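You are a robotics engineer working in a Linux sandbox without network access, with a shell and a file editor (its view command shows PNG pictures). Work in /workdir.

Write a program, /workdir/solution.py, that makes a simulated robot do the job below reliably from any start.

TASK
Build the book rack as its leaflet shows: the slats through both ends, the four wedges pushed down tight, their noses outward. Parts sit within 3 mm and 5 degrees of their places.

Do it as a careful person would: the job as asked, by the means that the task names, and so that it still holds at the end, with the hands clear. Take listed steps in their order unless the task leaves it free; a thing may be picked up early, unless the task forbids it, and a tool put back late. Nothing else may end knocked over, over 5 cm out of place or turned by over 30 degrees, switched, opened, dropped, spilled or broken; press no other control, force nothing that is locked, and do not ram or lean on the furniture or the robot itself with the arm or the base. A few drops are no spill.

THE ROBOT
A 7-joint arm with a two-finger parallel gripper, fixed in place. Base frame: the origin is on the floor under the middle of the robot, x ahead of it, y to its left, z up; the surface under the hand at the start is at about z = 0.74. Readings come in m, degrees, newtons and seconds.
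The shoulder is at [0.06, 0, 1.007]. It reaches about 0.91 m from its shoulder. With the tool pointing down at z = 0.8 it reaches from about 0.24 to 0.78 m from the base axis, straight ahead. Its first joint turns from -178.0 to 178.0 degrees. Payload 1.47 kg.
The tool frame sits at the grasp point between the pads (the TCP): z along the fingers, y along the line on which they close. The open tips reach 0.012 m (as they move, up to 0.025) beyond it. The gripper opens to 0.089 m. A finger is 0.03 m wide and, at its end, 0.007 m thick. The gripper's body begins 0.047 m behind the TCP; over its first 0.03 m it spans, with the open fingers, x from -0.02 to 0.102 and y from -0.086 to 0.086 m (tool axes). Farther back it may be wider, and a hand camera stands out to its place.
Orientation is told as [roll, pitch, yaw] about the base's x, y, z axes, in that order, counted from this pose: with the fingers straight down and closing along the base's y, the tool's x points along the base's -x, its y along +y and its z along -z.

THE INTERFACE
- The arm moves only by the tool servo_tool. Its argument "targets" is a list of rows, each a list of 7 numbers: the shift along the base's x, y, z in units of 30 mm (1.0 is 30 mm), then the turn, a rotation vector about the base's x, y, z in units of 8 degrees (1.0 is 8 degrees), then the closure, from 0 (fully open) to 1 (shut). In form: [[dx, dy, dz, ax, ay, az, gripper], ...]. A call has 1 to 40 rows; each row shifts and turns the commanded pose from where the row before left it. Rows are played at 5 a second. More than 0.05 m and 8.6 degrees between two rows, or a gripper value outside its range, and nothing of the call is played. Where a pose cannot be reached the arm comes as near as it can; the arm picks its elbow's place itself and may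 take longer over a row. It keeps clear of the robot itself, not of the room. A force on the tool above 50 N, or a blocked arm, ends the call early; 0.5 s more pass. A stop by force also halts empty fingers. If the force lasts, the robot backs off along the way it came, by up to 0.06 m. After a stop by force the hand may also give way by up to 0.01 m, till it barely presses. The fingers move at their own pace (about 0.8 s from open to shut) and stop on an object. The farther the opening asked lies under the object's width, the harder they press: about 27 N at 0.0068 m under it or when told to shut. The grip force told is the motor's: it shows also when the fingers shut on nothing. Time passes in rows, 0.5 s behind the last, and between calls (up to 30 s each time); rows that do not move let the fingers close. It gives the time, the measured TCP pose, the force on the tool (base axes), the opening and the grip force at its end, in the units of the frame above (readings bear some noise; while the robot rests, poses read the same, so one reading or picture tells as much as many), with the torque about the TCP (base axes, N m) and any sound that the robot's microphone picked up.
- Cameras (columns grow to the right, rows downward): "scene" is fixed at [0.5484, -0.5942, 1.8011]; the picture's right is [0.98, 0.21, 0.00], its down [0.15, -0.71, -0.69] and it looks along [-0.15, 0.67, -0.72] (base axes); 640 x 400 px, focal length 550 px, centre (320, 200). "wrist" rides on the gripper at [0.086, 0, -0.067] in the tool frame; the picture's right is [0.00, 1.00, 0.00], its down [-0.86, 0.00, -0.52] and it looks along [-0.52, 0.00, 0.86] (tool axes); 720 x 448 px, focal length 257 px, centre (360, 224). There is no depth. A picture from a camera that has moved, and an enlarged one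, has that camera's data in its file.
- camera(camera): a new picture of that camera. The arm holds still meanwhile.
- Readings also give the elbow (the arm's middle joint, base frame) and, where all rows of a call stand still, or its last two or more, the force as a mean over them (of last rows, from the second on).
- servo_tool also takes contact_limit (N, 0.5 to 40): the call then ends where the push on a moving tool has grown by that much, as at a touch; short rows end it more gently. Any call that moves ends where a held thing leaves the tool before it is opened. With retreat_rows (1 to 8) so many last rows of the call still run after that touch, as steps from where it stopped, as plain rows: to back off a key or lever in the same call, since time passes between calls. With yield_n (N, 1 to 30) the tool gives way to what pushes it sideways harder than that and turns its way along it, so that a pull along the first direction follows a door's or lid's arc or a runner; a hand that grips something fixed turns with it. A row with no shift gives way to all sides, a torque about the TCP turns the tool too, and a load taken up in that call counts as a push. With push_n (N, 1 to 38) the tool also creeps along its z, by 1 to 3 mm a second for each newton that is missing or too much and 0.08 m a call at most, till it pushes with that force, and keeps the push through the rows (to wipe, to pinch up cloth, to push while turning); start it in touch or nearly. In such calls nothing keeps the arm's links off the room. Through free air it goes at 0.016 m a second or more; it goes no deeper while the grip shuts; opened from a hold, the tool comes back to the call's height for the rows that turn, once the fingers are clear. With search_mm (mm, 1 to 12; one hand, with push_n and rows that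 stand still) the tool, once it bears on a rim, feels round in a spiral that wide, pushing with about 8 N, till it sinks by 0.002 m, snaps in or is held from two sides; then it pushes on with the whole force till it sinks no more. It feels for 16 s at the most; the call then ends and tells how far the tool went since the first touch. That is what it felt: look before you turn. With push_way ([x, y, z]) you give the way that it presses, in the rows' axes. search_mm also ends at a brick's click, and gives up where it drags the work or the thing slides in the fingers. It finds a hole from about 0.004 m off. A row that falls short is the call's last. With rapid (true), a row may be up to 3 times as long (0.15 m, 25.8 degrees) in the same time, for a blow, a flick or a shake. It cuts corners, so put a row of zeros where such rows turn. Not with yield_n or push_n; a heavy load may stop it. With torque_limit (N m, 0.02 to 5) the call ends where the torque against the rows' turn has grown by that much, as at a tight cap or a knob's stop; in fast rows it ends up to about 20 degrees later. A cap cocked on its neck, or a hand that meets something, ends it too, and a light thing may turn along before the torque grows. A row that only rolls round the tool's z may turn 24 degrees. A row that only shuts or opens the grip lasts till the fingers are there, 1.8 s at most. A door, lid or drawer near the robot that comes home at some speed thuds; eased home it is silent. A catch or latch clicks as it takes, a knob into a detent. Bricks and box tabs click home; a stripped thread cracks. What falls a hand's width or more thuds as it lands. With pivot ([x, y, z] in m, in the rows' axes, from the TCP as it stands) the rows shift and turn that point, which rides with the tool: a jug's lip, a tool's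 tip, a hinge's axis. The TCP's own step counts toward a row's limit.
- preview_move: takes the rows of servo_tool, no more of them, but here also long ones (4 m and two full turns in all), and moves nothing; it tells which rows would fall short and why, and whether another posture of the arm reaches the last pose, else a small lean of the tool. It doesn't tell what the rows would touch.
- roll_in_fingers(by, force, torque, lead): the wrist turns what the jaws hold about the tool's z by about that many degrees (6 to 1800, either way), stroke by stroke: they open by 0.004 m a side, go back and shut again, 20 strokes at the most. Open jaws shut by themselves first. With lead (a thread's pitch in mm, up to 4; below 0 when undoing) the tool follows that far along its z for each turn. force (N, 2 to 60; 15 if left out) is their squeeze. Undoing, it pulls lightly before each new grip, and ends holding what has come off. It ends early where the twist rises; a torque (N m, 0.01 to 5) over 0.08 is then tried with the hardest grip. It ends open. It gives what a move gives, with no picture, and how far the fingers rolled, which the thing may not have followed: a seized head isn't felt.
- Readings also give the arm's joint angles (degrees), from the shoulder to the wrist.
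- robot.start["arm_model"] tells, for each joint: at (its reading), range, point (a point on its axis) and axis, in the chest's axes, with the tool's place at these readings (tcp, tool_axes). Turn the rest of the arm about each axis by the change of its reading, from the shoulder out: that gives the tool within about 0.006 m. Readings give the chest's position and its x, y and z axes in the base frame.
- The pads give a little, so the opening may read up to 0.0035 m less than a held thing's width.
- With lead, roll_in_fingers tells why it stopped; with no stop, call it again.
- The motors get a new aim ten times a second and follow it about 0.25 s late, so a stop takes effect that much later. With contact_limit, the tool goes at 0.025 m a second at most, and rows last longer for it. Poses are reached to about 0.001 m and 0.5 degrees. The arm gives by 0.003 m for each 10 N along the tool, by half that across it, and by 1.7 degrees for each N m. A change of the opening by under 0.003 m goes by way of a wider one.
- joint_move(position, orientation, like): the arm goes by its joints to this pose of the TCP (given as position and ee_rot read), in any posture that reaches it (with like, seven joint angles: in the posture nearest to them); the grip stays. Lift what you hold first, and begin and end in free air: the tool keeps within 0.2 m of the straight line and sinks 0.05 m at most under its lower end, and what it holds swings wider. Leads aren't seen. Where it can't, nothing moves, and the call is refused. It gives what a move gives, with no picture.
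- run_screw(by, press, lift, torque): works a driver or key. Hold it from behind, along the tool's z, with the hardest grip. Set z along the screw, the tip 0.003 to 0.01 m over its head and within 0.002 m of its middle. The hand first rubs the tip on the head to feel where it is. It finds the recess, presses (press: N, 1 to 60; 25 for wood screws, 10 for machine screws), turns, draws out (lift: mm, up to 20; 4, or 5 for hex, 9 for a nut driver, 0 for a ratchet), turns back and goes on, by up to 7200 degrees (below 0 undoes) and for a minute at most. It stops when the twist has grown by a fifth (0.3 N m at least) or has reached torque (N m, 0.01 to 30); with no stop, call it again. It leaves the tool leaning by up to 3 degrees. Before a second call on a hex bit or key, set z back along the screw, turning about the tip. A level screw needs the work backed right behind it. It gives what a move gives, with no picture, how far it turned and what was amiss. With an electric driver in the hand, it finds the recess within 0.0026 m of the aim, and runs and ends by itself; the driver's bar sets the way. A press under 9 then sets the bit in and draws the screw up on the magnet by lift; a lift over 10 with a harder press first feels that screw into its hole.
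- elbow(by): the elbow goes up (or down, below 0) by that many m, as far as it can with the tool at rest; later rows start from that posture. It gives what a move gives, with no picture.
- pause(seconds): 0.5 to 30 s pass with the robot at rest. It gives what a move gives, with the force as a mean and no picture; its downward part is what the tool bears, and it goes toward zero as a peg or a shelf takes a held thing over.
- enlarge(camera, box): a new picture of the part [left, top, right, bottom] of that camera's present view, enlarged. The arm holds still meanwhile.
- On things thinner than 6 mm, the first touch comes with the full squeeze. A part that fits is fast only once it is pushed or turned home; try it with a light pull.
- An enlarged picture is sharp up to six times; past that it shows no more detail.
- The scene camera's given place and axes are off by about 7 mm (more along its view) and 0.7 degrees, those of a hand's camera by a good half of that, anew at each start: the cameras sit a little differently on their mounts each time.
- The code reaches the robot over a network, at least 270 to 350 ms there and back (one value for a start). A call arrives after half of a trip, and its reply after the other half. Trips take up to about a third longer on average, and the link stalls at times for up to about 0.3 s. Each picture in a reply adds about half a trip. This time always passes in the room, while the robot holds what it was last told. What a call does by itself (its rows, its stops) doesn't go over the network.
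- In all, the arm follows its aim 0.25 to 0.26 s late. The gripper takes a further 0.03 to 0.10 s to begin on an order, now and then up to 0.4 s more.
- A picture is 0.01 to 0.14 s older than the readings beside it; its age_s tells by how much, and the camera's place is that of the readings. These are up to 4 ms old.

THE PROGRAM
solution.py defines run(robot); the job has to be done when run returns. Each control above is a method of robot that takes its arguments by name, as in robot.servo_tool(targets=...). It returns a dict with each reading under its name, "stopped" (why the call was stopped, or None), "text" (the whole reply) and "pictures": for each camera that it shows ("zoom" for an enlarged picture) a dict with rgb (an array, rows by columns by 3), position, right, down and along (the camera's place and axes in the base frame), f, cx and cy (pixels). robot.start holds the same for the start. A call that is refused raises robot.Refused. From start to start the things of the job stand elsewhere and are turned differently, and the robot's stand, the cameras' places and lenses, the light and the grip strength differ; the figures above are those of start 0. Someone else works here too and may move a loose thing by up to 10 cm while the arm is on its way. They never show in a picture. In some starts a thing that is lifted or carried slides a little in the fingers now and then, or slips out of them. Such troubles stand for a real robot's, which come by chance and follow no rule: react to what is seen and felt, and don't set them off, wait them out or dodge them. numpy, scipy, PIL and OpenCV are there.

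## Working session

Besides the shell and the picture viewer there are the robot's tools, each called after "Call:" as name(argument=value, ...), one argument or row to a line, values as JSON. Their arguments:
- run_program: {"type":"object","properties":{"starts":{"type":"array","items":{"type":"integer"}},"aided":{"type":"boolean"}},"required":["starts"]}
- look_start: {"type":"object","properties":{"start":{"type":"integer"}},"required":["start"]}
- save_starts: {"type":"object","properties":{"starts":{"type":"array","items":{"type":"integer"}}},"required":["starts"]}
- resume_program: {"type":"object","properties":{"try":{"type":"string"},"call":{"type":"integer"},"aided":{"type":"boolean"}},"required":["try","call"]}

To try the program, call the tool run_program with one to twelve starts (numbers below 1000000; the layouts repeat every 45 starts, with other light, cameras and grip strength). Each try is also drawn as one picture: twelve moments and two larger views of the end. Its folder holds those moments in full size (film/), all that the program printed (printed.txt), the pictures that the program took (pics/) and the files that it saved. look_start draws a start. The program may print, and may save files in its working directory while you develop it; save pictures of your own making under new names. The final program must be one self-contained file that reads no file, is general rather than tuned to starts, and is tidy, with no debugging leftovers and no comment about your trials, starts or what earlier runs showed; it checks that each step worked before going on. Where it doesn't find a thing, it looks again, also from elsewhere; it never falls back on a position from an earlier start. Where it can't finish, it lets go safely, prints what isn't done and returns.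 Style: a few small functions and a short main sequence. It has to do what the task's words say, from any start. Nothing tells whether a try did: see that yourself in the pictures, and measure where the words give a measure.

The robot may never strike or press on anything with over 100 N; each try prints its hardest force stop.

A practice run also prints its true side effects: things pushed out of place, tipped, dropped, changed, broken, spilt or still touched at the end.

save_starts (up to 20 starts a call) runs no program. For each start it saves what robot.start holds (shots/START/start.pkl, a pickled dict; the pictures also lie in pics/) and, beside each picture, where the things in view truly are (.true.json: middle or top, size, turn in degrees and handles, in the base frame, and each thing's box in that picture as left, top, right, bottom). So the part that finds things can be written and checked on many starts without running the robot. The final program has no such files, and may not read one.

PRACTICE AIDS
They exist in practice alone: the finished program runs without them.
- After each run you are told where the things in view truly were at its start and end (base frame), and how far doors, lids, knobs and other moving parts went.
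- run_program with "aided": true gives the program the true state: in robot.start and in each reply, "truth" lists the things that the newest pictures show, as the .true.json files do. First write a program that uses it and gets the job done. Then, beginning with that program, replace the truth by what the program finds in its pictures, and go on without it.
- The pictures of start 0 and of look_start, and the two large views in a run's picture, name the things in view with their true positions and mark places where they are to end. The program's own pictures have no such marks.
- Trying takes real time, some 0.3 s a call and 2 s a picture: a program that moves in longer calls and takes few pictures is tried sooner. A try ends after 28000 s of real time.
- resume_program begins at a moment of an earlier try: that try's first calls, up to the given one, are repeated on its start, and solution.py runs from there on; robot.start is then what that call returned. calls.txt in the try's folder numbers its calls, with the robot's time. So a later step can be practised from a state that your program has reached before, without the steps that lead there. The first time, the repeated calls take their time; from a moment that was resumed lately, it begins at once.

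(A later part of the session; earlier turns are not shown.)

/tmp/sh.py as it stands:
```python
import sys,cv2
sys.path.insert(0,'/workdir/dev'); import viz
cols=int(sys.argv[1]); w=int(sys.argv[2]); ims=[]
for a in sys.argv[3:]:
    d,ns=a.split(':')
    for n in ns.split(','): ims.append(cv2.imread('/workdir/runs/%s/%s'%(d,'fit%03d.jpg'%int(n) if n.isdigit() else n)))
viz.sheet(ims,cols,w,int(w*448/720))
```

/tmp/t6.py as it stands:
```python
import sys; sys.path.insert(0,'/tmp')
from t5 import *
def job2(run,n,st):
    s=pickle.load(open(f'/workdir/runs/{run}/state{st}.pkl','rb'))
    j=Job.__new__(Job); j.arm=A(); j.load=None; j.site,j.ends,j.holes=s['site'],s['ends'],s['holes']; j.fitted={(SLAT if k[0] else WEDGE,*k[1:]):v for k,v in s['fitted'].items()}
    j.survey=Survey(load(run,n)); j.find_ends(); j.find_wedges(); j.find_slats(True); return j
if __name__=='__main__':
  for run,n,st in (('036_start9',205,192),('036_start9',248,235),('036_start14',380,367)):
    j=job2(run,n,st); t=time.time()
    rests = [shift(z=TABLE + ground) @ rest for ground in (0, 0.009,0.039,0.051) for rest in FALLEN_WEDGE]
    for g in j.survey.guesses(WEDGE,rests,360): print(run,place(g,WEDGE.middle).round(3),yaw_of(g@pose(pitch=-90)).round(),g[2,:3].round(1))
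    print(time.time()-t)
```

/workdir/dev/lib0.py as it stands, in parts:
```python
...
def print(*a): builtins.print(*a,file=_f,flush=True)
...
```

View /workdir/runs/057_start225/film.png

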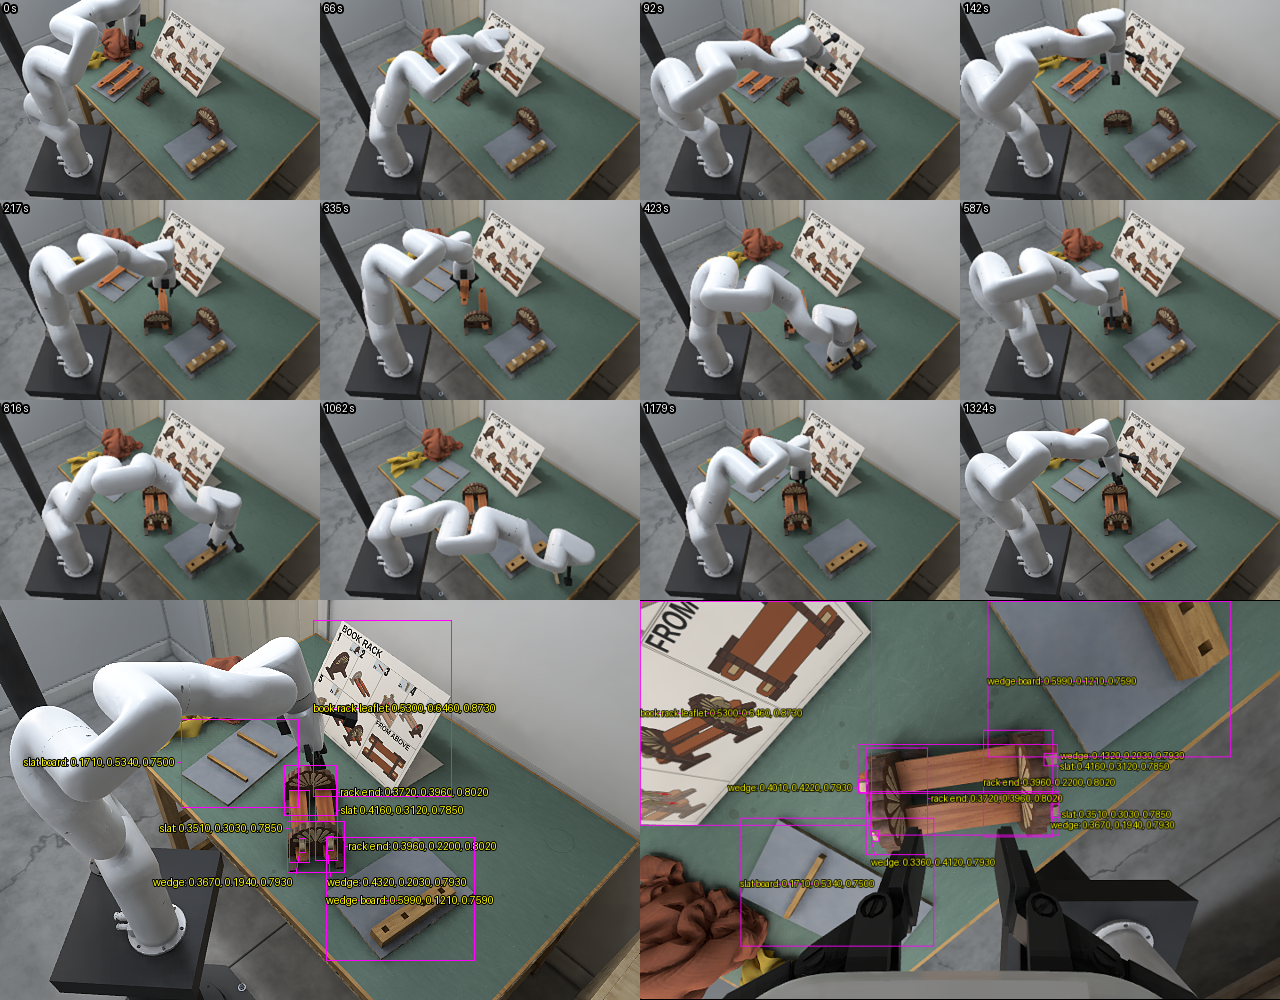

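```bash
cd /workdir/runs; sed -n 319,372p 057_start225/log.txt | cut -c1-190; rm -f /tmp/m.png; python3 /tmp/sh.py 2 700 057_start225:113,123,126,138
```

```text
   fit 134 a wedge 0.15 off [-1.3 -0. 2.6 0. 0.5 0. ] pose [685.9 119.1 838.3 -0.2 -0.1 -51.2]
   fit 135 a wedge 0.15 off [ 0.9 -0.5 -2.5 3.9 -0.5 -1.3] pose [686.8 117. 857.3 3.7 -1.1 -52.6]
   fit 136 a wedge 0.30 off [ 4.5 0.1 -6.4 3.9 0.5 -1.4] pose [689.6 114.5 845.4 3.7 -0.1 -52.6]
   fit 137 a wedge 0.31 off [ 1.4 -0.7 -2.2 -1.8 0.1 1.7] pose [687. 116.5 841.5 -2. -0.5 -49.6]
   fit 138 a wedge 0.26 off [-1.2 -1. 2.7 -1.8 0.4 1.8] pose [685.2 118.4 838.5 -2. -0.2 -49.5]
   c445 t942 servo 5 {'cont': 3} at [702.1 99.6 856.8] [0.1, 0.5, 128.8] F [-0.1, -0.1, -0.1]  w 0.0119 stopped in row 2: TOUCH 
> look_around 1 c447
   survey end 0.42 end 0.41 end 0.41 end 0.26 end 0.42 end 0.16 end 0.42 end 0.17 end 0.41 end 0.41 end 0.26 end 0.16 end 0.17 end 0.16 end 0.15 holder 0.51 board 0.53 | t969
   ends [397.5 218.8 742.5 0. 0. 97.4] [373.7 396. 741.1 0. 0. -82.3] slats wedges 0
> fit_wedge 1 1 c460
   route z 1090..1090..918 goal [402.1 432.2 885.1 -82.3 -0. 0. ] turn 53 bend 0
   fit 139 an end 0.68 off [-0.1 -0.8 0.1 0. -0.1 0.3] pose [372.9 396. 741.2 0. -0.1 -82. ]
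   fit 140 a wedge 0.18 off [ 0.1 0.7 -1. 0. 0. 0.3] pose [403.6 409.7 825. 0. 0.1 98.3]
   fit 141 a wedge 0.16 off [-0.1 0.7 1.5 0. -0. 0.3] pose [403.6 409.5 837.5 -0. 0.1 98.3]
   fit 142 a wedge 0.11 off [-0.3 0.2 0.9 -0. -0. 0. ] pose [404.1 409.4 846.8 -0. 0.1 98.1]
 > retrieve_wedge c464
  > find_fallen_wedge c464
   > study_wedge [0.71662532 0.08313932 0.75107905] c464
   route z 918..918..918 goal [ 720.2 55. 881.6 -262.8 -0.  0. ] turn -180 bend 0
   route z 1090..1090..918 goal [ 744.8 86.7 881.6 -172.8 -0.  0. ] turn -0 bend 90
   route z 918..922..922 goal [720.3 54. 881.3 -82.8 25. -0. ] turn 90 bend 0
   cream 1098 c473
   studied wedge 0.36 wedge 0.26 wedge 0.29 wedge 0.25 wedge 0.62 wedge 0.33 wedge 0.49 wedge 0.33 [732.1 63.1 755.6 179.8 47.8 132.9]
  > park_wedge [732.1 63.1 755.6 179.8 47.8 132.9] c473
   > pick a wedge [732.1 63.1 755.6 179.8 47.8 132.9] c473
   route z 923..923..923 goal [727.1 68.4 832.1 -46.8 -25. -0. ] turn 36 bend 0
   held: width 0.0121 grip 28.1 [ 0.4 -0. 18. -0.1 -22.8 0.2]
   > put [740. 29.5 754.8 179.8 47.8 -81.3] c479
   route z 808..808..787 goal [ 741.1 22.3 771.3 -261. -25.  0. ] turn -214 bend 0
   c484 t1059 servo 4 {'cont': 3} at [740.5 22.9 771.7] [0.2, -25.1, 98.7] F [0.0, 0.0, -0.1]  w 0.0121 stopped in row 4: TOUCH 
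   > study_wedge [0.74332533 0.004618   0.76703754] c486
   route z 922..922..918 goal [ 743.5 -23.8 897.5 -269.6 -0.  0. ] turn -8 bend 0
   route z 918..918..918 goal [ 765.  4.8 897.5 -179.6 -0.  0. ] turn 90 bend 40
   route z 918..922..922 goal [743.5 -24.8 897.3 -89.6 25. 0. ] turn 90 bend 40
   cream 1319 c494
   studied wedge 0.68 wedge 0.39 wedge 0.58 wedge 0.40 wedge 0.55 wedge 0.35 wedge 0.43 wedge 0.27 [743.3 6.2 767.1 0.4 75.5 100.1]
   route z 922..934..934 goal [ 639.8 62.1 933.5 -173.9 10.  0. ] turn -84 bend 0
   fit 143 the wedges' holder 0.47 off [-1.3 -0.8 0.2 0. -0. 0.2] pose [626.3 61.3 781.5 -0. 0.1 -51. ]
  > pick a wedge [743.3 6. 766.3 -0. 75. 99.6] c496
   route z 934..934..923 goal [ 743.2 6.7 829.5 -260.4 45.  0. ] turn -86 bend 0
   held: width 0.0118 grip 28.0 [ -1.8 0. 2.7 180. -30. 180. ]
  > stow [565.8 4.8 816.5 0. 0. 129. ] c504
   > carry [565.8 4.8 849.5 0. 0. 129. ] c504
   route z 786..864..863 goal [ 567.7 2.5 850.9 -231. -30.  0. ] turn 29 bend 40
   fit 144 a wedge 0.74 off [ 0.1 -0.2 0.2 -0.1 0.3 0. ] pose [565.9 5.5 862.6 -0.3 0.5 129.2]
   fit 145 a wedge 0.75 off [ 0.6 -0.3 -0.7 -0. -0.4 0. ] pose [565.6 6. 861.7 -0.2 -0.2 129.2]
   fit 146 a wedge 0.75 off [ 0.4 -0.3 -0.8 -0. -0.7 0. ] pose [565.7 5.8 861.6 -0.2 -0.5 129.2]
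   fit 147 a wedge 0.75 off [ 2.9 -0.3 -0.1 -0. -2.2 0. ] pose [563.4 8.7 862.4 -0.2 4. 129.2]
   fit 148 a wedge 0.69 off [-2.1 -0.1 1.9 -0.1 4.4 0. ] pose [568. 2.7 863.5 -0.3 -1.4 129.2]
   > feed [565.8 4.8 849.5 0. 0. 129. ] c508
   c518 t1125 servo 6 {'cont': 3} at [567.3 3.5 838.1] [0.1, -30.3, 129.1] F [-1.1, 1.5, 0.3]  w 0.0118  
   c519 t1126 servo 5 {'cont': 3} at [567.3 3.1 826.6] [0.1, -30.4, 129.1] F [-0.7, 1.2, 1.1]  w 0.0118  
 > pick a wedge [566.5 4.1 816.5 0. 0. 129. ] c521
   route z 922..922..918 goal [552. 21.9 874.5 -51. 0. 0. ] turn 180 bend 0
```

View /tmp/m.png

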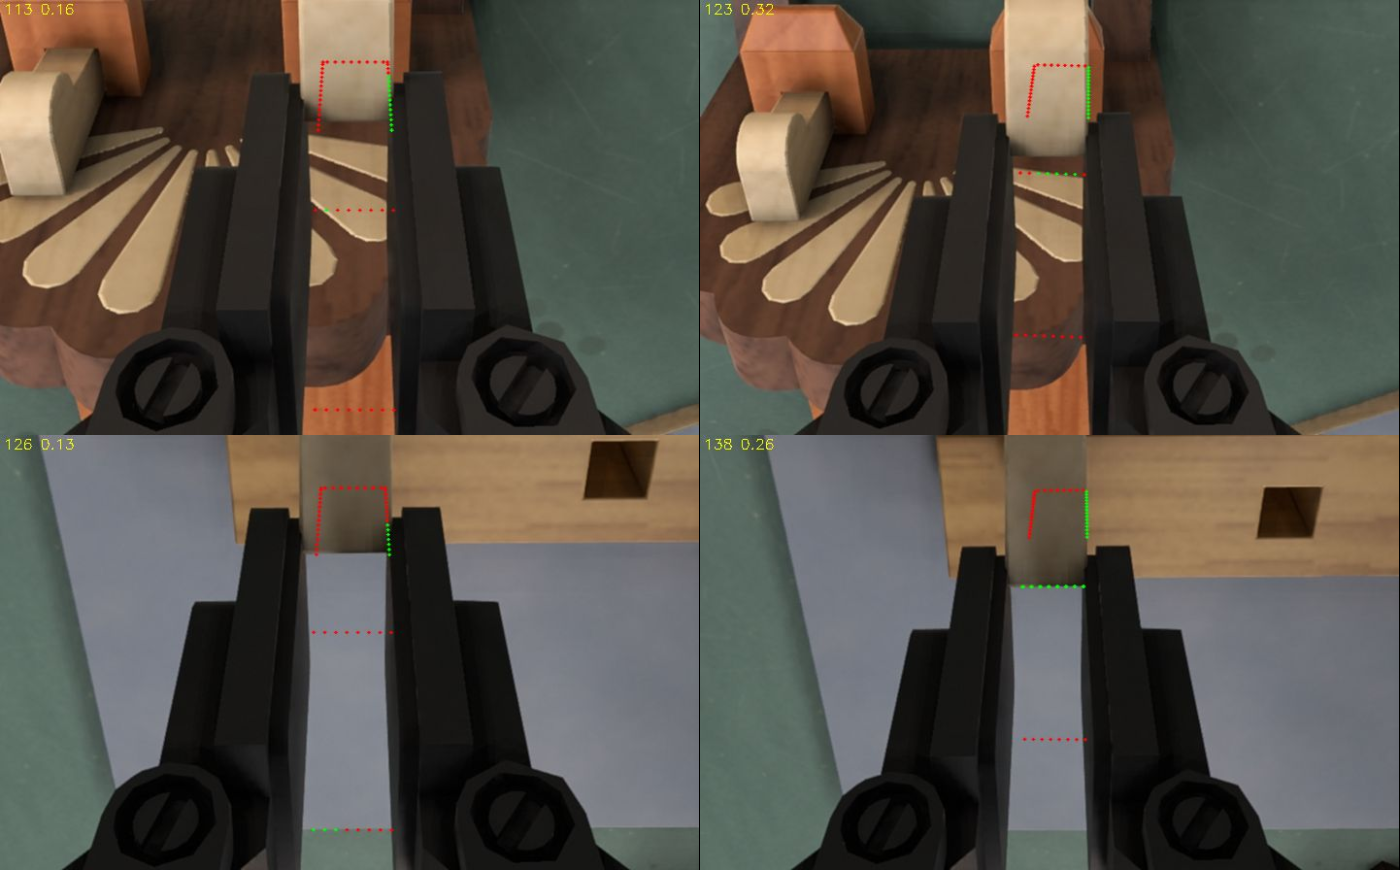

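```bash
cd /workdir/runs; grep "survey" 057_start225/log.txt | cut -c1-170; cat > /tmp/t18.py <<'EOF'
import glob,re,numpy as np
R=[]
for d in sorted(glob.glob('/workdir/runs/057_*')+glob.glob('/workdir/runs/056_*')+glob.glob('/workdir/runs/049_*')):
    held=sorted(int(re.findall(r'(\d+)\.pkl',f)[0]) for f in glob.glob(d+'/held*.pkl'))
    sc={int(m[1]):float(m[2]) for m in re.finditer(r'fit (\d+) a wedge ([\d.]+)',open(d+'/log.txt').read())}
    g=[]
    for n in held:
        if g and n==g[-1][-1]+1: g[-1].append(n)
        else: g.append([n])
    for x in g: R.append((max(sc[n] for n in x),d.split('/')[-1],x[0],len(x)))
R.sort(); print(len(R)); [print(r) for r in R[:16]]
S=[]
for d in sorted(glob.glob('/workdir/runs/05[5-7]_*')):
    for l in open(d+'/log.txt'):
        if l.startswith('   survey'):
            e=sorted(map(float,re.findall(r'end ([\d.]+)',l)))[::-1]
            if len(e)>2 or min(e)<.5: S.append((d.split('/')[-1],l.strip()[:150]))
for s in S: print(*s)
EOF
python3 /tmp/t18.py
```

```text
   survey end 0.38 end 0.32 end 0.38 end 0.16 end 0.22 end 0.19 end 0.32 end 0.22 end 0.19 end 0.42 end 0.13 end 0.13 holder 0.41 holder 0.32 holder 0.29 holder 0.27 hold
   survey end 0.46 end 0.51 holder 0.42 holder 0.31 holder 0.30 holder 0.17 holder 0.08 holder 0.27 slat 0.62 slat 0.65 board 0.51 | t99
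   survey end 0.48 end 0.46 holder 0.42 holder 0.31 holder 0.29 holder 0.15 holder 0.08 holder 0.27 slat 0.63 slat 0.66 board 0.51 | t159
   survey end 0.46 end 0.44 end 0.44 end 0.24 end 0.16 end 0.19 end 0.17 end 0.16 holder 0.42 holder 0.31 holder 0.30 holder 0.15 holder 0.08 holder 0.27 slat 0.66 board 
   survey end 0.46 end 0.45 end 0.45 end 0.15 end 0.24 end 0.14 end 0.20 end 0.14 holder 0.43 holder 0.31 holder 0.31 holder 0.17 holder 0.26 holder 0.22 slat 0.64 slat 0
   survey end 0.43 end 0.46 end 0.43 end 0.43 end 0.43 end 0.17 end 0.17 end 0.13 end 0.16 holder 0.42 holder 0.31 holder 0.30 holder 0.15 holder 0.08 holder 0.22 board 0
   survey end 0.42 end 0.46 end 0.42 end 0.34 end 0.42 end 0.17 end 0.13 end 0.16 end 0.15 holder 0.42 holder 0.31 holder 0.18 holder 0.31 holder 0.09 holder 0.21 board 0
   survey end 0.41 end 0.45 end 0.45 end 0.29 end 0.16 end 0.19 end 0.16 end 0.16 end 0.41 end 0.25 end 0.41 end 0.17 end 0.16 end 0.17 end 0.16 holder 0.44 holder 0.33 h
   survey end 0.42 end 0.46 end 0.42 end 0.38 end 0.42 end 0.18 end 0.16 end 0.16 end 0.14 holder 0.45 board 0.53 | t632
   survey end 0.42 end 0.39 end 0.39 end 0.42 end 0.20 end 0.22 end 0.20 end 0.18 end 0.39 end 0.39 end 0.20 end 0.20 end 0.18 end 0.14 end 0.16 holder 0.48 board 0.53 | 
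   survey end 0.42 end 0.41 end 0.42 end 0.21 end 0.37 end 0.42 end 0.18 end 0.13 end 0.41 end 0.42 end 0.21 end 0.18 end 0.13 end 0.15 end 0.10 holder 0.47 board 0.52 | 
   survey end 0.42 end 0.39 end 0.38 end 0.42 end 0.21 end 0.42 end 0.16 end 0.20 end 0.39 end 0.38 end 0.21 end 0.16 end 0.20 end 0.17 end 0.13 holder 0.49 board 0.53 | 
   survey end 0.42 end 0.41 end 0.41 end 0.26 end 0.42 end 0.16 end 0.42 end 0.17 end 0.41 end 0.41 end 0.26 end 0.16 end 0.17 end 0.16 end 0.15 holder 0.51 board 0.53 | 
   survey end 0.42 end 0.38 end 0.38 end 0.20 end 0.38 end 0.15 end 0.18 end 0.22 end 0.38 end 0.38 end 0.38 end 0.15 end 0.18 end 0.19 end 0.17 holder 0.52 board 0.54 | 
322
(0.32, '057_start225', 113, 26)
(0.44, '056_start185', 43, 11)
(0.5, '049_start141', 69, 9)
(0.51, '049_start102', 53, 1)
(0.51, '057_start232', 76, 5)
(0.52, '049_start135', 82, 1)
(0.54, '056_start185', 101, 3)
(0.55, '049_start135', 73, 1)
(0.57, '049_start136', 114, 1)
(0.58, '049_start107', 50, 1)
(0.58, '049_start141', 87, 1)
(0.59, '049_start109', 138, 1)
(0.59, '049_start109', 143, 1)
(0.59, '049_start135', 88, 1)
(0.6, '049_start102', 72, 1)
(0.61, '049_start135', 51, 1)
055_start135 survey end 0.43 end 0.48 end 0.43 end 0.43 end 0.38 end 0.20 end 0.21 end 0.20 end 0.14 holder 0.41 holder 0.32 holder 0.29 holder 0.09 holder 0.16 ho
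055_start135 survey end 0.48 end 0.43 end 0.43 end 0.43 end 0.21 end 0.19 end 0.20 end 0.15 holder 0.40 holder 0.31 holder 0.30 holder 0.10 holder 0.16 holder 0.21
055_start135 survey end 0.47 end 0.41 end 0.42 end 0.17 end 0.21 end 0.24 end 0.16 end 0.15 holder 0.39 holder 0.30 holder 0.30 holder 0.18 holder 0.09 holder 0.11
055_start135 survey end 0.45 end 0.43 end 0.43 end 0.45 end 0.41 end 0.19 end 0.23 end 0.18 end 0.43 end 0.43 end 0.41 end 0.19 end 0.18 end 0.19 end 0.15 holder 0
055_start135 survey end 0.45 end 0.44 end 0.44 end 0.38 end 0.21 end 0.18 end 0.20 end 0.09 holder 0.42 holder 0.34 holder 0.31 holder 0.18 holder 0.09 holder 0.21
055_start135 survey end 0.45 end 0.43 end 0.43 end 0.24 end 0.16 end 0.16 end 0.25 end 0.21 end 0.43 end 0.43 end 0.16 end 0.16 end 0.25 end 0.21 end 0.16 holder 0
055_start135 survey end 0.45 end 0.45 end 0.45 end 0.35 end 0.19 end 0.18 end 0.20 end 0.16 holder 0.41 holder 0.31 holder 0.30 holder 0.18 holder 0.09 holder 0.14
055_start135 survey end 0.43 end 0.44 end 0.44 end 0.31 end 0.29 end 0.19 end 0.17 end 0.20 end 0.44 end 0.44 end 0.31 end 0.19 end 0.17 end 0.20 end 0.15 holder 0
055_start135 survey end 0.41 end 0.43 end 0.43 end 0.40 end 0.30 end 0.21 end 0.20 end 0.19 end 0.41 end 0.30 end 0.42 end 0.20 end 0.41 end 0.18 end 0.14 holder 0
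055_start138 survey end 0.50 end 0.45 end 0.21 end 0.15 end 0.18 end 0.43 end 0.16 holder 0.39 holder 0.24 holder 0.28 holder 0.08 holder 0.15 holder 0.08 slat 0.5
055_start139 survey end 0.42 end 0.44 end 0.14 end 0.16 end 0.20 end 0.22 end 0.42 end 0.14 end 0.16 end 0.22 end 0.13 end 0.12 holder 0.39 holder 0.31 holder 0.16
055_start143 survey end 0.21 end 0.71 end 0.21 end 0.70 holder 0.58 slat 0.75 slat 0.73 slat 0.75 slat 0.75 slat 0.75 slat 0.73 slat 0.72 slat 0.73 board 0.66 | t1
055_start145 survey end 0.48 end 0.46 holder 0.46 slat 0.54 slat 0.59 board 0.46 | t23
055_start146 survey end 0.45 end 0.39 end 0.20 end 0.22 end 0.23 end 0.17 end 0.39 end 0.21 end 0.14 end 0.13 end 0.08 end 0.11 holder 0.36 holder 0.27 holder 0.16
055_start146 survey end 0.47 end 0.42 end 0.42 end 0.42 end 0.16 end 0.13 end 0.14 end 0.19 holder 0.45 slat 0.56 slat 0.51 board 0.48 | t96
055_start146 survey end 0.48 end 0.48 holder 0.46 slat 0.55 slat 0.59 board 0.47 | t172
055_start146 survey end 0.49 end 0.47 holder 0.43 holder 0.32 holder 0.31 holder 0.13 holder 0.22 holder 0.11 slat 0.56 slat 0.51 slat 0.57 slat 0.55 slat 0.57 sla
055_start146 survey end 0.42 end 0.47 end 0.42 end 0.43 end 0.42 end 0.16 end 0.16 end 0.13 end 0.17 holder 0.45 holder 0.33 holder 0.34 holder 0.13 holder 0.24 ho
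055_start146 survey end 0.42 end 0.47 end 0.42 end 0.43 end 0.17 end 0.29 end 0.18 end 0.17 end 0.12 holder 0.43 holder 0.31 holder 0.30 holder 0.22 holder 0.11 ho
055_start146 survey end 0.38 end 0.47 end 0.38 end 0.39 end 0.21 end 0.16 end 0.14 end 0.15 end 0.11 holder 0.45 board 0.48 | t485
056_start147 survey end 0.14 end 0.67 end 0.14 end 0.65 holder 0.57 slat 0.67 slat 0.65 slat 0.68 slat 0.68 slat 0.55 slat 0.65 slat 0.65 slat 0.65 board 0.61 | t1
056_start148 survey end 0.46 end 0.45 end 0.44 end 0.20 end 0.17 end 0.11 end 0.07 holder 0.46 slat 0.65 slat 0.62 board 0.55 | t24
056_start148 survey end 0.47 end 0.45 holder 0.46 slat 0.60 slat 0.63 board 0.56 | t92
056_start148 survey end 0.50 end 0.46 holder 0.48 slat 0.60 slat 0.63 board 0.54 | t158
056_start148 survey end 0.47 end 0.47 holder 0.45 slat 0.63 board 0.57 | t275
056_start148 survey end 0.40 end 0.46 end 0.40 end 0.40 end 0.16 end 0.18 end 0.17 end 0.20 end 0.13 holder 0.47 board 0.56 | t355
056_start148 survey end 0.40 end 0.46 end 0.40 end 0.40 end 0.15 end 0.18 end 0.16 end 0.16 end 0.17 holder 0.49 board 0.56 | t466
056_start148 survey end 0.39 end 0.47 end 0.39 end 0.38 end 0.15 end 0.17 end 0.17 end 0.15 end 0.15 holder 0.52 board 0.56 | t575
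056_start148 survey end 0.39 end 0.41 end 0.41 end 0.39 end 0.17 end 0.15 end 0.17 end 0.18 end 0.39 end 0.39 end 0.15 end 0.17 end 0.18 end 0.16 end 0.14 holder 0
056_start148 survey end 0.40 end 0.42 end 0.42 end 0.39 end 0.16 end 0.17 end 0.17 end 0.20 end 0.40 end 0.39 end 0.16 end 0.17 end 0.15 end 0.15 end 0.15 holder 0
056_start148 survey end 0.39 end 0.41 end 0.41 end 0.39 end 0.17 end 0.15 end 0.17 end 0.20 end 0.41 end 0.41 end 0.17 end 0.20 end 0.19 end 0.21 end 0.18 holder 0
056_start150 survey end 0.58 end 0.04 end 0.69 holder 0.62 board 0.65 | t586
056_start150 survey end 0.58 end 0.19 end 0.71 holder 0.63 board 0.66 | t630
056_start151 survey end 0.51 end 0.48 holder 0.61 board 0.62 | t629
056_start151 survey end 0.52 end 0.49 holder 0.63 board 0.62 | t719
056_start151 survey end 0.52 end 0.48 holder 0.68 board 0.63 | t806
056_start152 survey end 0.51 end 0.49 holder 0.43 holder 0.31 holder 0.27 holder 0.22 holder 0.09 holder 0.24 slat 0.62 slat 0.63 board 0.51 | t24
056_start152 survey end 0.48 end 0.51 holder 0.44 holder 0.44 holder 0.28 holder 0.22 holder 0.09 holder 0.16 slat 0.61 slat 0.62 board 0.53 | t152
056_start152 survey end 0.46 end 0.51 holder 0.46 slat 0.60 board 0.53 | t236
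056_start152 survey end 0.40 end 0.51 end 0.40 end 0.40 end 0.17 end 0.40 end 0.14 end 0.14 end 0.34 holder 0.44 holder 0.28 holder 0.32 holder 0.21 holder 0.09 ho
056_start152 survey end 0.40 end 0.51 end 0.40 end 0.41 end 0.17 end 0.18 end 0.38 end 0.14 end 0.14 holder 0.47 board 0.54 | t440
056_start152 survey end 0.40 end 0.51 end 0.40 end 0.40 end 0.17 end 0.17 end 0.15 end 0.17 end 0.14 holder 0.50 board 0.55 | t548
056_start152 survey end 0.40 end 0.38 end 0.40 end 0.38 end 0.17 end 0.16 end 0.14 end 0.16 end 0.38 end 0.38 end 0.16 end 0.15 end 0.14 end 0.14 end 0.14 holder 0
056_start152 survey end 0.40 end 0.38 end 0.40 end 0.38 end 0.17 end 0.17 end 0.38 end 0.14 end 0.38 end 0.38 end 0.38 end 0.14 end 0.16 end 0.15 end 0.13 holder 0
056_start152 survey end 0.40 end 0.37 end 0.40 end 0.37 end 0.21 end 0.16 end 0.17 end 0.16 end 0.37 end 0.37 end 0.16 end 0.16 end 0.14 end 0.13 end 0.12 holder 0
056_start185 survey end 0.47 end 0.47 holder 0.31 holder 0.22 holder 0.22 holder 0.17 holder 0.16 holder 0.13 | t24
056_start185 survey end 0.49 end 0.55 holder 0.51 board 0.61 | t489
056_start185 survey end 0.48 end 0.56 holder 0.54 board 0.61 | t595
056_start185 survey end 0.48 end 0.50 holder 0.55 board 0.61 | t668
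056_start185 survey end 0.48 end 0.49 holder 0.57 board 0.60 | t757
056_start185 survey end 0.50 end 0.49 holder 0.60 board 0.60 | t917
056_start185 survey end 0.49 end 0.49 holder 0.61 board 0.61 | t1164
056_start187 survey end 0.68 end 0.18 end 0.66 holder 0.60 slat 0.72 slat 0.73 slat 0.71 slat 0.71 slat 0.71 slat 0.73 slat 0.72 slat 0.73 board 0.64 | t342
057_start225 survey end 0.38 end 0.32 end 0.38 end 0.16 end 0.22 end 0.19 end 0.32 end 0.22 end 0.19 end 0.42 end 0.13 end 0.13 holder 0.41 holder 0.32 holder 0.29
057_start225 survey end 0.46 end 0.51 holder 0.42 holder 0.31 holder 0.30 holder 0.17 holder 0.08 holder 0.27 slat 0.62 slat 0.65 board 0.51 | t99
057_start225 survey end 0.48 end 0.46 holder 0.42 holder 0.31 holder 0.29 holder 0.15 holder 0.08 holder 0.27 slat 0.63 slat 0.66 board 0.51 | t159
057_start225 survey end 0.46 end 0.44 end 0.44 end 0.24 end 0.16 end 0.19 end 0.17 end 0.16 holder 0.42 holder 0.31 holder 0.30 holder 0.15 holder 0.08 holder 0.27
057_start225 survey end 0.46 end 0.45 end 0.45 end 0.15 end 0.24 end 0.14 end 0.20 end 0.14 holder 0.43 holder 0.31 holder 0.31 holder 0.17 holder 0.26 holder 0.22
057_start225 survey end 0.43 end 0.46 end 0.43 end 0.43 end 0.43 end 0.17 end 0.17 end 0.13 end 0.16 holder 0.42 holder 0.31 holder 0.30 holder 0.15 holder 0.08 ho
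057_start225 survey end 0.42 end 0.46 end 0.42 end 0.34 end 0.42 end 0.17 end 0.13 end 0.16 end 0.15 holder 0.42 holder 0.31 holder 0.18 holder 0.31 holder 0.09 ho
057_start225 survey end 0.41 end 0.45 end 0.45 end 0.29 end 0.16 end 0.19 end 0.16 end 0.16 end 0.41 end 0.25 end 0.41 end 0.17 end 0.16 end 0.17 end 0.16 holder 0
057_start225 survey end 0.42 end 0.46 end 0.42 end 0.38 end 0.42 end 0.18 end 0.16 end 0.16 end 0.14 holder 0.45 board 0.53 | t632
057_start225 survey end 0.42 end 0.39 end 0.39 end 0.42 end 0.20 end 0.22 end 0.20 end 0.18 end 0.39 end 0.39 end 0.20 end 0.20 end 0.18 end 0.14 end 0.16 holder 0
057_start225 survey end 0.42 end 0.41 end 0.42 end 0.21 end 0.37 end 0.42 end 0.18 end 0.13 end 0.41 end 0.42 end 0.21 end 0.18 end 0.13 end 0.15 end 0.10 holder 0
057_start225 survey end 0.42 end 0.39 end 0.38 end 0.42 end 0.21 end 0.42 end 0.16 end 0.20 end 0.39 end 0.38 end 0.21 end 0.16 end 0.20 end 0.17 end 0.13 holder 0
057_start225 survey end 0.42 end 0.41 end 0.41 end 0.26 end 0.42 end 0.16 end 0.42 end 0.17 end 0.41 end 0.41 end 0.26 end 0.16 end 0.17 end 0.16 end 0.15 holder 0
057_start225 survey end 0.42 end 0.38 end 0.38 end 0.20 end 0.38 end 0.15 end 0.18 end 0.22 end 0.38 end 0.38 end 0.38 end 0.15 end 0.18 end 0.19 end 0.17 holder 0
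057_start226 survey end 0.51 end 0.46 holder 0.39 holder 0.27 holder 0.27 holder 0.36 holder 0.19 holder 0.18 slat 0.60 slat 0.57 board 0.48 | t24
057_start226 survey end 0.50 end 0.46 holder 0.37 holder 0.25 holder 0.27 holder 0.38 holder 0.16 holder 0.17 slat 0.58 slat 0.56 board 0.50 | t87
057_start226 survey end 0.49 end 0.47 holder 0.38 holder 0.26 holder 0.27 holder 0.20 holder 0.18 holder 0.17 slat 0.59 slat 0.57 board 0.51 | t148
057_start226 survey end 0.44 end 0.47 end 0.44 end 0.44 end 0.24 end 0.16 end 0.12 end 0.19 end 0.08 holder 0.38 holder 0.26 holder 0.28 holder 0.38 holder 0.17 ho
057_start226 survey end 0.41 end 0.47 end 0.41 end 0.41 end 0.18 end 0.16 end 0.15 end 0.08 end 0.15 holder 0.40 holder 0.27 holder 0.28 holder 0.38 holder 0.18 ho
057_start226 survey end 0.40 end 0.47 end 0.40 end 0.40 end 0.19 end 0.13 end 0.15 end 0.07 end 0.13 holder 0.41 holder 0.27 holder 0.31 holder 0.18 holder 0.19 ho
057_start226 survey end 0.40 end 0.46 end 0.40 end 0.40 end 0.23 end 0.15 end 0.15 end 0.07 end 0.22 holder 0.43 holder 0.29 holder 0.32 holder 0.17 holder 0.18 ho
057_start226 survey end 0.38 end 0.40 end 0.40 end 0.38 end 0.24 end 0.15 end 0.14 end 0.16 end 0.38 end 0.38 end 0.24 end 0.14 end 0.16 end 0.08 end 0.15 holder 0
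057_start226 survey end 0.40 end 0.41 end 0.41 end 0.40 end 0.15 end 0.16 end 0.13 end 0.15 end 0.41 end 0.41 end 0.16 end 0.18 end 0.15 end 0.15 end 0.08 holder 0
057_start226 survey end 0.23 end 0.18 end 0.42 end 0.41 end 0.16 end 0.17 end 0.16 end 0.15 end 0.23 end 0.16 end 0.41 end 0.16 end 0.16 end 0.15 end 0.07 end 0.14
057_start226 survey end 0.42 end 0.43 end 0.43 end 0.42 end 0.18 end 0.18 end 0.15 end 0.16 end 0.43 end 0.43 end 0.18 end 0.15 end 0.20 end 0.08 end 0.20 holder 0
057_start226 survey end 0.41 end 0.42 end 0.42 end 0.41 end 0.18 end 0.17 end 0.15 end 0.16 end 0.42 end 0.42 end 0.18 end 0.15 end 0.20 end 0.07 end 0.15 holder 0
057_start228 survey end 0.34 end 0.48 end 0.34 end 0.21 end 0.47 holder 0.37 holder 0.27 holder 0.10 holder 0.27 holder 0.24 holder 0.17 slat 0.53 slat 0.56 board 
057_start231 survey end 0.47 end 0.65 holder 0.53 board 0.60 | t353
057_start231 survey end 0.47 end 0.64 holder 0.54 board 0.60 | t462
057_start231 survey end 0.48 end 0.64 holder 0.56 board 0.60 | t577
057_start231 survey end 0.48 end 0.51 holder 0.57 board 0.60 | t656
057_start231 survey end 0.49 end 0.50 holder 0.60 board 0.59 | t735
057_start231 survey end 0.48 end 0.50 holder 0.64 board 0.60 | t824
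057_start232 survey end 0.64 end 0.06 end 0.59 holder 0.52 slat 0.74 slat 0.72 slat 0.74 slat 0.74 slat 0.74 slat 0.72 slat 0.72 slat 0.72 board 0.63 | t91
057_start232 survey end 0.49 end 0.57 holder 0.58 board 0.65 | t663
057_start232 survey end 0.50 end 0.48 holder 0.59 board 0.64 | t743
057_start232 survey end 0.50 end 0.47 holder 0.59 board 0.63 | t826
057_start232 survey end 0.50 end 0.47 holder 0.62 board 0.63 | t912
057_start235 survey end 0.51 end 0.44 end 0.30 end 0.13 end 0.13 end 0.21 end 0.14 holder 0.44 holder 0.33 holder 0.35 holder 0.26 holder 0.10 holder 0.12 slat 0.6
057_start235 survey end 0.52 end 0.46 holder 0.45 slat 0.62 slat 0.64 board 0.52 | t94
057_start235 survey end 0.47 end 0.51 holder 0.45 slat 0.62 slat 0.61 slat 0.62 slat 0.62 slat 0.61 slat 0.62 slat 0.62 slat 0.62 board 0.53 | t250
057_start235 survey end 0.47 end 0.53 holder 0.44 holder 0.33 holder 0.35 holder 0.23 holder 0.10 holder 0.14 slat 0.62 board 0.52 | t312
057_start235 survey end 0.41 end 0.53 end 0.41 end 0.41 end 0.16 end 0.18 end 0.14 end 0.18 end 0.15 holder 0.45 holder 0.34 holder 0.35 holder 0.24 holder 0.10 ho
057_start235 survey end 0.41 end 0.53 end 0.41 end 0.40 end 0.17 end 0.17 end 0.15 end 0.15 end 0.14 holder 0.47 board 0.55 | t526
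057_start235 survey end 0.40 end 0.52 end 0.40 end 0.40 end 0.17 end 0.17 end 0.15 end 0.15 end 0.15 holder 0.50 board 0.55 | t643
057_start235 survey end 0.41 end 0.41 end 0.41 end 0.41 end 0.19 end 0.18 end 0.15 end 0.13 end 0.41 end 0.41 end 0.15 end 0.15 end 0.18 end 0.17 end 0.12 holder 0
057_start235 survey end 0.41 end 0.41 end 0.40 end 0.41 end 0.18 end 0.18 end 0.17 end 0.15 end 0.41 end 0.41 end 0.17 end 0.16 end 0.17 end 0.17 end 0.13 holder 0
057_start235 survey end 0.40 end 0.41 end 0.40 end 0.41 end 0.18 end 0.14 end 0.17 end 0.13 end 0.41 end 0.41 end 0.14 end 0.14 end 0.18 end 0.17 end 0.17 holder 0
057_start236 survey end 0.49 end 0.60 holder 0.53 board 0.60 | t327
057_start236 survey end 0.48 end 0.59 holder 0.56 board 0.59 | t417
057_start236 survey end 0.47 end 0.58 holder 0.58 board 0.61 | t504
057_start236 survey end 0.47 end 0.51 holder 0.57 board 0.60 | t581
057_start236 survey end 0.48 end 0.50 holder 0.60 board 0.59 | t681
057_start236 survey end 0.47 end 0.50 holder 0.63 board 0.58 | t787
```

```bash
cd /workdir/runs; cat > /tmp/t19.py <<'EOF'
import glob,re,numpy as np
rows=[]
for d in sorted(glob.glob('/workdir/runs/0[345]*_*')):
    try: L=[l for l in open(d+'/log.txt') if l.startswith('   survey')]
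    except OSError: continue
    if len(L)<3 or 'resume' in open(d+'/log.txt').readline(): continue
    def best(l,k):
        v=list(map(float,re.findall(k+r' ([\d.]+)',l))); return max(v) if v else np.nan
    rows.append((np.nanmin([best(l,'holder') for l in L[1:]]),best(L[0],'holder'),np.nanmin([best(l,'end') for l in L[1:]]),best(L[0],'end'),np.nanmin([best(l,'slat') for l in L[1:]]),d.split('/')[-1]))
rows.sort(); print(len(rows),len({r[5].split('start')[1] for r in rows}))
for r in rows[:14]: print(*r)
print(); 
for r in sorted(rows,key=lambda r:r[2])[:8]: print(*r)
print(); 
for r in sorted(rows,key=lambda r:r[3])[:8]: print(*r)
EOF
python3 /tmp/t19.py 2>/dev/null; cat /tmp/t8.py | head -40; cat /tmp/reg.py
```

```text
132 88
0.38 0.39 0.4 0.51 0.57 057_start226
0.39 0.37 0.44 0.41 0.56 036_start15
0.39 0.5 0.43 0.56 0.57 055_start135
0.4 0.37 0.45 0.41 0.58 037_start15
0.41 0.36 0.44 0.4 0.62 038_start15
0.41 0.38 0.41 0.47 0.6 049_start109
0.41 0.42 0.47 0.49 0.59 045_start95
0.42 0.41 0.42 0.42 0.64 057_start225
0.42 0.43 0.43 0.42 0.62 039_start50
0.42 0.44 0.49 0.51 0.63 040_start97
0.43 0.35 0.42 0.47 0.6 049_start106
0.43 0.36 0.47 0.45 0.51 055_start146
0.43 0.43 0.45 0.49 0.58 040_start95
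0.43 0.43 0.5 0.51 0.63 045_start97

0.45 0.4 0.39 0.43 0.61 033_start8
0.38 0.39 0.4 0.51 0.57 057_start226
0.44 0.43 0.4 0.51 0.6 056_start152
0.45 0.46 0.4 0.5 0.56 045_start94
0.41 0.38 0.41 0.47 0.6 049_start109
0.44 0.37 0.41 0.38 0.62 040_start90
0.44 0.44 0.41 0.51 0.62 057_start235
0.45 0.46 0.41 0.46 0.63 056_start148

0.44 0.37 0.41 0.38 0.62 040_start90
0.41 0.36 0.44 0.4 0.62 038_start15
0.46 0.35 0.46 0.4 0.59 045_start90
0.39 0.37 0.44 0.41 0.56 036_start15
0.4 0.37 0.45 0.41 0.58 037_start15
0.42 0.41 0.42 0.42 0.64 057_start225
0.42 0.43 0.43 0.42 0.62 039_start50
0.47 0.4 0.42 0.42 0.64 036_start8
import sys; sys.path.insert(0,'/tmp')
from t6 import *
import glob,re
def study(run,n):
    ns=lambda p:sorted(int(re.findall(r'(\d+)\.pkl',f)[0]) for f in glob.glob(f'/workdir/runs/{run}/{p}*.pkl'))
    sv=max(k for k in ns('survey') if k<n); st=max(k for k in ns('state') if k<sv)
    j=job2(run,sv,st)
    vs,err,tint,centre,things=pickle.load(open(f'/workdir/runs/{run}/study{n}.pkl','rb'))
    lens=Lens(tint); lens.error=err; views=[]
    for rgb,told,f,c,tool in vs:
        v=View.__new__(View); v.lens,v.tool,v.blockers,v.told,v.rgb,v.f,v.centre=lens,tool,[(hand_solid(.04,camera=False),tool)],told,rgb,f,c; views.append(v)
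    return j,views,centre
def wedge_of(j,views,centre):
    th=j.survey.things
    return best_fit([Fit(WEDGE,g,views,[3,3,3,5,5,10],g@pose(WEDGE.middle),th) for g in ways_to_lie(cream_body(views,centre,th))],least=.3,enough=1)
CASES=[('040_start90',522),('040_start91',392),('040_start92',258),('040_start93',282),('040_start96',568),('040_start98',229),('040_start100',260),('040_start101',198)]
if __name__=='__main__':
  ims=[]
  for run,n in CASES:
    j,views,c=study(run,n); f=wedge_of(j,views,c); w=j.survey.add(WEDGE,f.pose)
    out=[]
    for g in (fallen_grip(w,45),fallen_grip(w,0),fallen_grip(w,0,180)):
        t=w@g.tool(pitch=g.variants[0][2]); h=j.survey.heights([w])
        out.append((round(j.choose_grip(w,g,[])[0]),round(float(strain(t))),round(1e3*float(clearance(h,place(t,hand_solid(g.opening).outline(.012)))))))
    print(run,out)
    v=j.survey.views; best=min(v,key=lambda v:norm(v.project(w[:3,3])-(360,200))); p=best.project(w[:3,3]).astype(int)
    im=np.pad(best.rgb,((100,100),(100,100),(0,0)))[p[1]+30:p[1]+170,p[0]:p[0]+200,::-1]; ims.append(cv2.resize(im,None,fx=2,fy=2))
  viz.sheet(ims,4,400,280)
import sys; sys.path.insert(0,'/tmp')
from t8 import *
from multiprocessing import Pool
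def cases(run):
    L=open(f'/workdir/runs/{run}/log.txt').read().split('\n'); out=[]
    sv=sorted(int(re.findall(r'(\d+)\.pkl',f)[0]) for f in glob.glob(f'/workdir/runs/{run}/survey*.pkl'))
    for i,l in enumerate(L):
        m=re.match(r'\s*> look_around (\d+) c(\d+)',l)
        if m and int(m[2])>0:
            for k in range(i+1,i+6):
                if L[k].startswith('   ends'):
                    e,s=L[k].split('slats'); P=lambda t:[np.array(x.split(),float) for x in re.findall(r'\[([^\]]*)\]',t)]
                    out.append((run,min(n for n in sv if n>int(m[2])),int(m[2]),int(m[1]),P(e),P(s),int(s.split()[-1]))); break
    return out
def f(c):
    run,n,st,att,E,S,W=c
    s=pickle.load(open(f'/workdir/runs/{run}/state{st}.pkl','rb'))
    j=Job.__new__(Job); j.arm=A(); j.load=None; j.site,j.ends,j.holes=s['site'],s['ends'],s['holes']; j.fitted={(SLAT if k[0] else WEDGE,*k[1:]):v for k,v in s['fitted'].items()}
    try: j.survey=Survey(load(run,n)); j.find_ends(); j.find_wedges(); j.find_slats(att>0)
    except Trouble as e: return f'{run} {n} {e}'
    d=lambda A,B:max([min(norm(a[:3,3]*1e3-b[:3]) for b in B) for a in A] or [0])
    if max(d(j.ends,E),d(j.slats,S))>2 or len(j.wedges)!=W: return f'{run} {n} att{att} ends {d(j.ends,E):.0f} slats {[ (x[:3,3]*1e3).round(0).tolist() for x in j.slats]} was {[x[:3].tolist() for x in S]} w {len(j.wedges)}/{W}'
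if __name__=='__main__':
    cs=[c for r in sys.argv[1:] for d in sorted(glob.glob('/workdir/runs/'+r)) for c in cases(d.split('/')[-1])]
    print(len(cs))
    for r in Pool(2).imap(f,cs):
        if r: print(r,flush=True)
```

```bash
cd /workdir/dev; awk 'length>120{print FILENAME": "FNR": "length}' p[0-9]_*.py; grep -h -A4 "> press" /workdir/runs/057_start227/log.txt | cut -c1-170 | head -40
```

```text
p1_shapes.py: 264: 121
p4_survey.py: 135: 126
p5_plan.py: 50: 122
p6_hand.py: 26: 124
p6_hand.py: 89: 121
p6_hand.py: 283: 127
p7_job.py: 39: 121
p7_job.py: 108: 123
p7_job.py: 146: 128
p7_job.py: 167: 127
p7_job.py: 210: 121
p7_job.py: 309: 122
p7_job.py: 504: 125
p7_job.py: 538: 124
 > press [ 309.3 256. 830.8 -0. -0.2 -153.1] [ 309.2 256.3 825.3 -0. -0.3 -153. ] c189
   c192 t384 servo 14 {'push': 1} at [289.8 246.4 851.8] [0.0, 0.1, 26.9] F [0.5, -0.2, 1.5] [-0.01, -0.05, 0.44] w 0.0  
   c193 t387 servo 14 {'push': 1} at [289.7 246.2 851.1] [0.0, 0.1, 26.9] F [-1.1, -0.4, -0.1] [0.05, 0.03, 0.84] w 0.0  
   c194 t391 servo 14 {'push': 1.3} at [290.2 246.5 850.7] [0.0, 0.0, 26.9] F [1.0, 0.3, 0.4] [0.46, 0.36, 1.25] w 0.0  
   c195 t395 servo 14 {'push': 1.6} at [289.5 246.3 849.2] [0.0, 0.1, 26.9] F [-0.5, -1.1, 1.6] [0.15, -0.17, 1.34] w 0.0  
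--
 > press [ 279.4 315.3 831.2 0.1 -0.3 -152.9] [ 280.5 314.4 825.1 -0. -0.4 -152.9] c234
   c237 t492 servo 14 {'push': 1} at [259.5 305. 852.3] [-0.2, 0.7, 27.1] F [0.0, 1.2, 0.8] [-0.03, -0.01, 0.28] w 0.0001  
   c238 t495 servo 14 {'push': 1} at [259.5 305.3 851.4] [-0.1, 0.7, 27.1] F [-0.4, 0.0, 2.2] [0.0, -0.02, 1.1] w 0.0001  
   c239 t499 servo 14 {'push': 1.3} at [259.4 305.3 850.3] [-0.2, 0.7, 27.1] F [-0.3, 1.0, 1.5] [-0.12, 0.07, 1.1] w 0.0001  
> look_around 0 c240
--
 > press [450.1 403. 831.6 -0.2 -0. 26.9] [450.3 402.9 825.9 -0.1 0. 27.2] c314
   c317 t646 servo 14 {'push': 1} at [470.3 413. 852.4] [-0.1, 0.1, -153.1] F [-0.2, -0.1, -0.3] [0.04, -0.12, -0.1] w 0.0  
   c318 t649 servo 14 {'push': 1} at [470.3 412.8 849.6] [-0.1, 0.1, -153.1] F [-0.2, -0.3, -0.4] [0.06, -0.04, 0.64] w 0.0  
> look_around 0 c319
   survey end 0.54 end 0.53 holder 0.64 board 0.65 | t673
--
 > press [480. 345.6 833. -0.1 0. 27.1] [480.6 344.2 826. -0.1 0. 27.2] c357
   c360 t726 servo 14 {'push': 1} at [499. 357. 853.3] [-0.3, -0.1, -152.9] F [-0.6, -0.1, -0.4] [-0.05, 0.07, 0.02] w 0.0001  
   c361 t730 servo 14 {'push': 1} at [499.2 357.1 849.8] [-0.3, -0.1, -152.9] F [-0.5, 0.3, 0.3] [0.28, 0.16, 0.68] w 0.0001  
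> look_around 0 c362
   survey end 0.54 end 0.52 holder 0.67 board 0.65 | t754
--
  > press [ 306.6 254.7 825.3 0. -0.5 -152.7] [ 307. 254.7 825.4 -0. -0.1 -152.7] c379
   c382 t776 servo 14 {'push': 1} at [287.2 244.9 849.5] [-0.1, 0.3, 27.6] F [0.1, 0.1, 1.0] [0.3, 0.2, 0.67] w 0.0  
 > fit_wedge 0 1 c383
   route z 918..918..918 goal [256.4 302.8 884.7 27.3 0.1 0. ] turn -0 bend 0
   fit 118 an end 0.67 off [-0.5 -0.1 0.2 0. 0. 0.1] pose [299.3 287.8 740.8 0. 0.1 27.3]
--
  > press [ 276. 312.6 825.7 -0.3 -0.5 -152.7] [ 276.4 313. 825.7 -0. -0.1 -152.7] c388
   c391 t791 servo 14 {'push': 1} at [255.7 302.3 849.3] [-0.1, -0.1, 27.2] F [-0.7, -1.0, 0.4] [-0.13, -0.13, 0.4] w 0.0  
   c392 t795 servo 14 {'push': 1} at [255.7 302.7 849.2] [-0.1, -0.1, 27.2] F [-0.4, 0.4, 0.0] [-0.27, -0.3, 1.03] w 0.0  
 > fit_wedge 1 -1 c393
   route z 918..918..918 goal [ 470.4 412.7 885.5 -152.6 0.  0. ] turn -180 bend 0
--
  > press [450.1 403.7 826.1 -0.3 -0.3 27.4] [450.1 403.5 826.1 -0.1 0.1 27.3] c398
   c401 t818 servo 14 {'push': 1} at [470.5 413.7 849.4] [0.1, 0.3, -152.5] F [-0.3, 0.1, -0.3] [0.0, 0.09, 0.79] w 0.0002  
 > fit_wedge 1 1 c402
   route z 918..918..918 goal [ 500.9 355.6 885.4 -152.7 -0.1 0.1] turn -0 bend 0
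```

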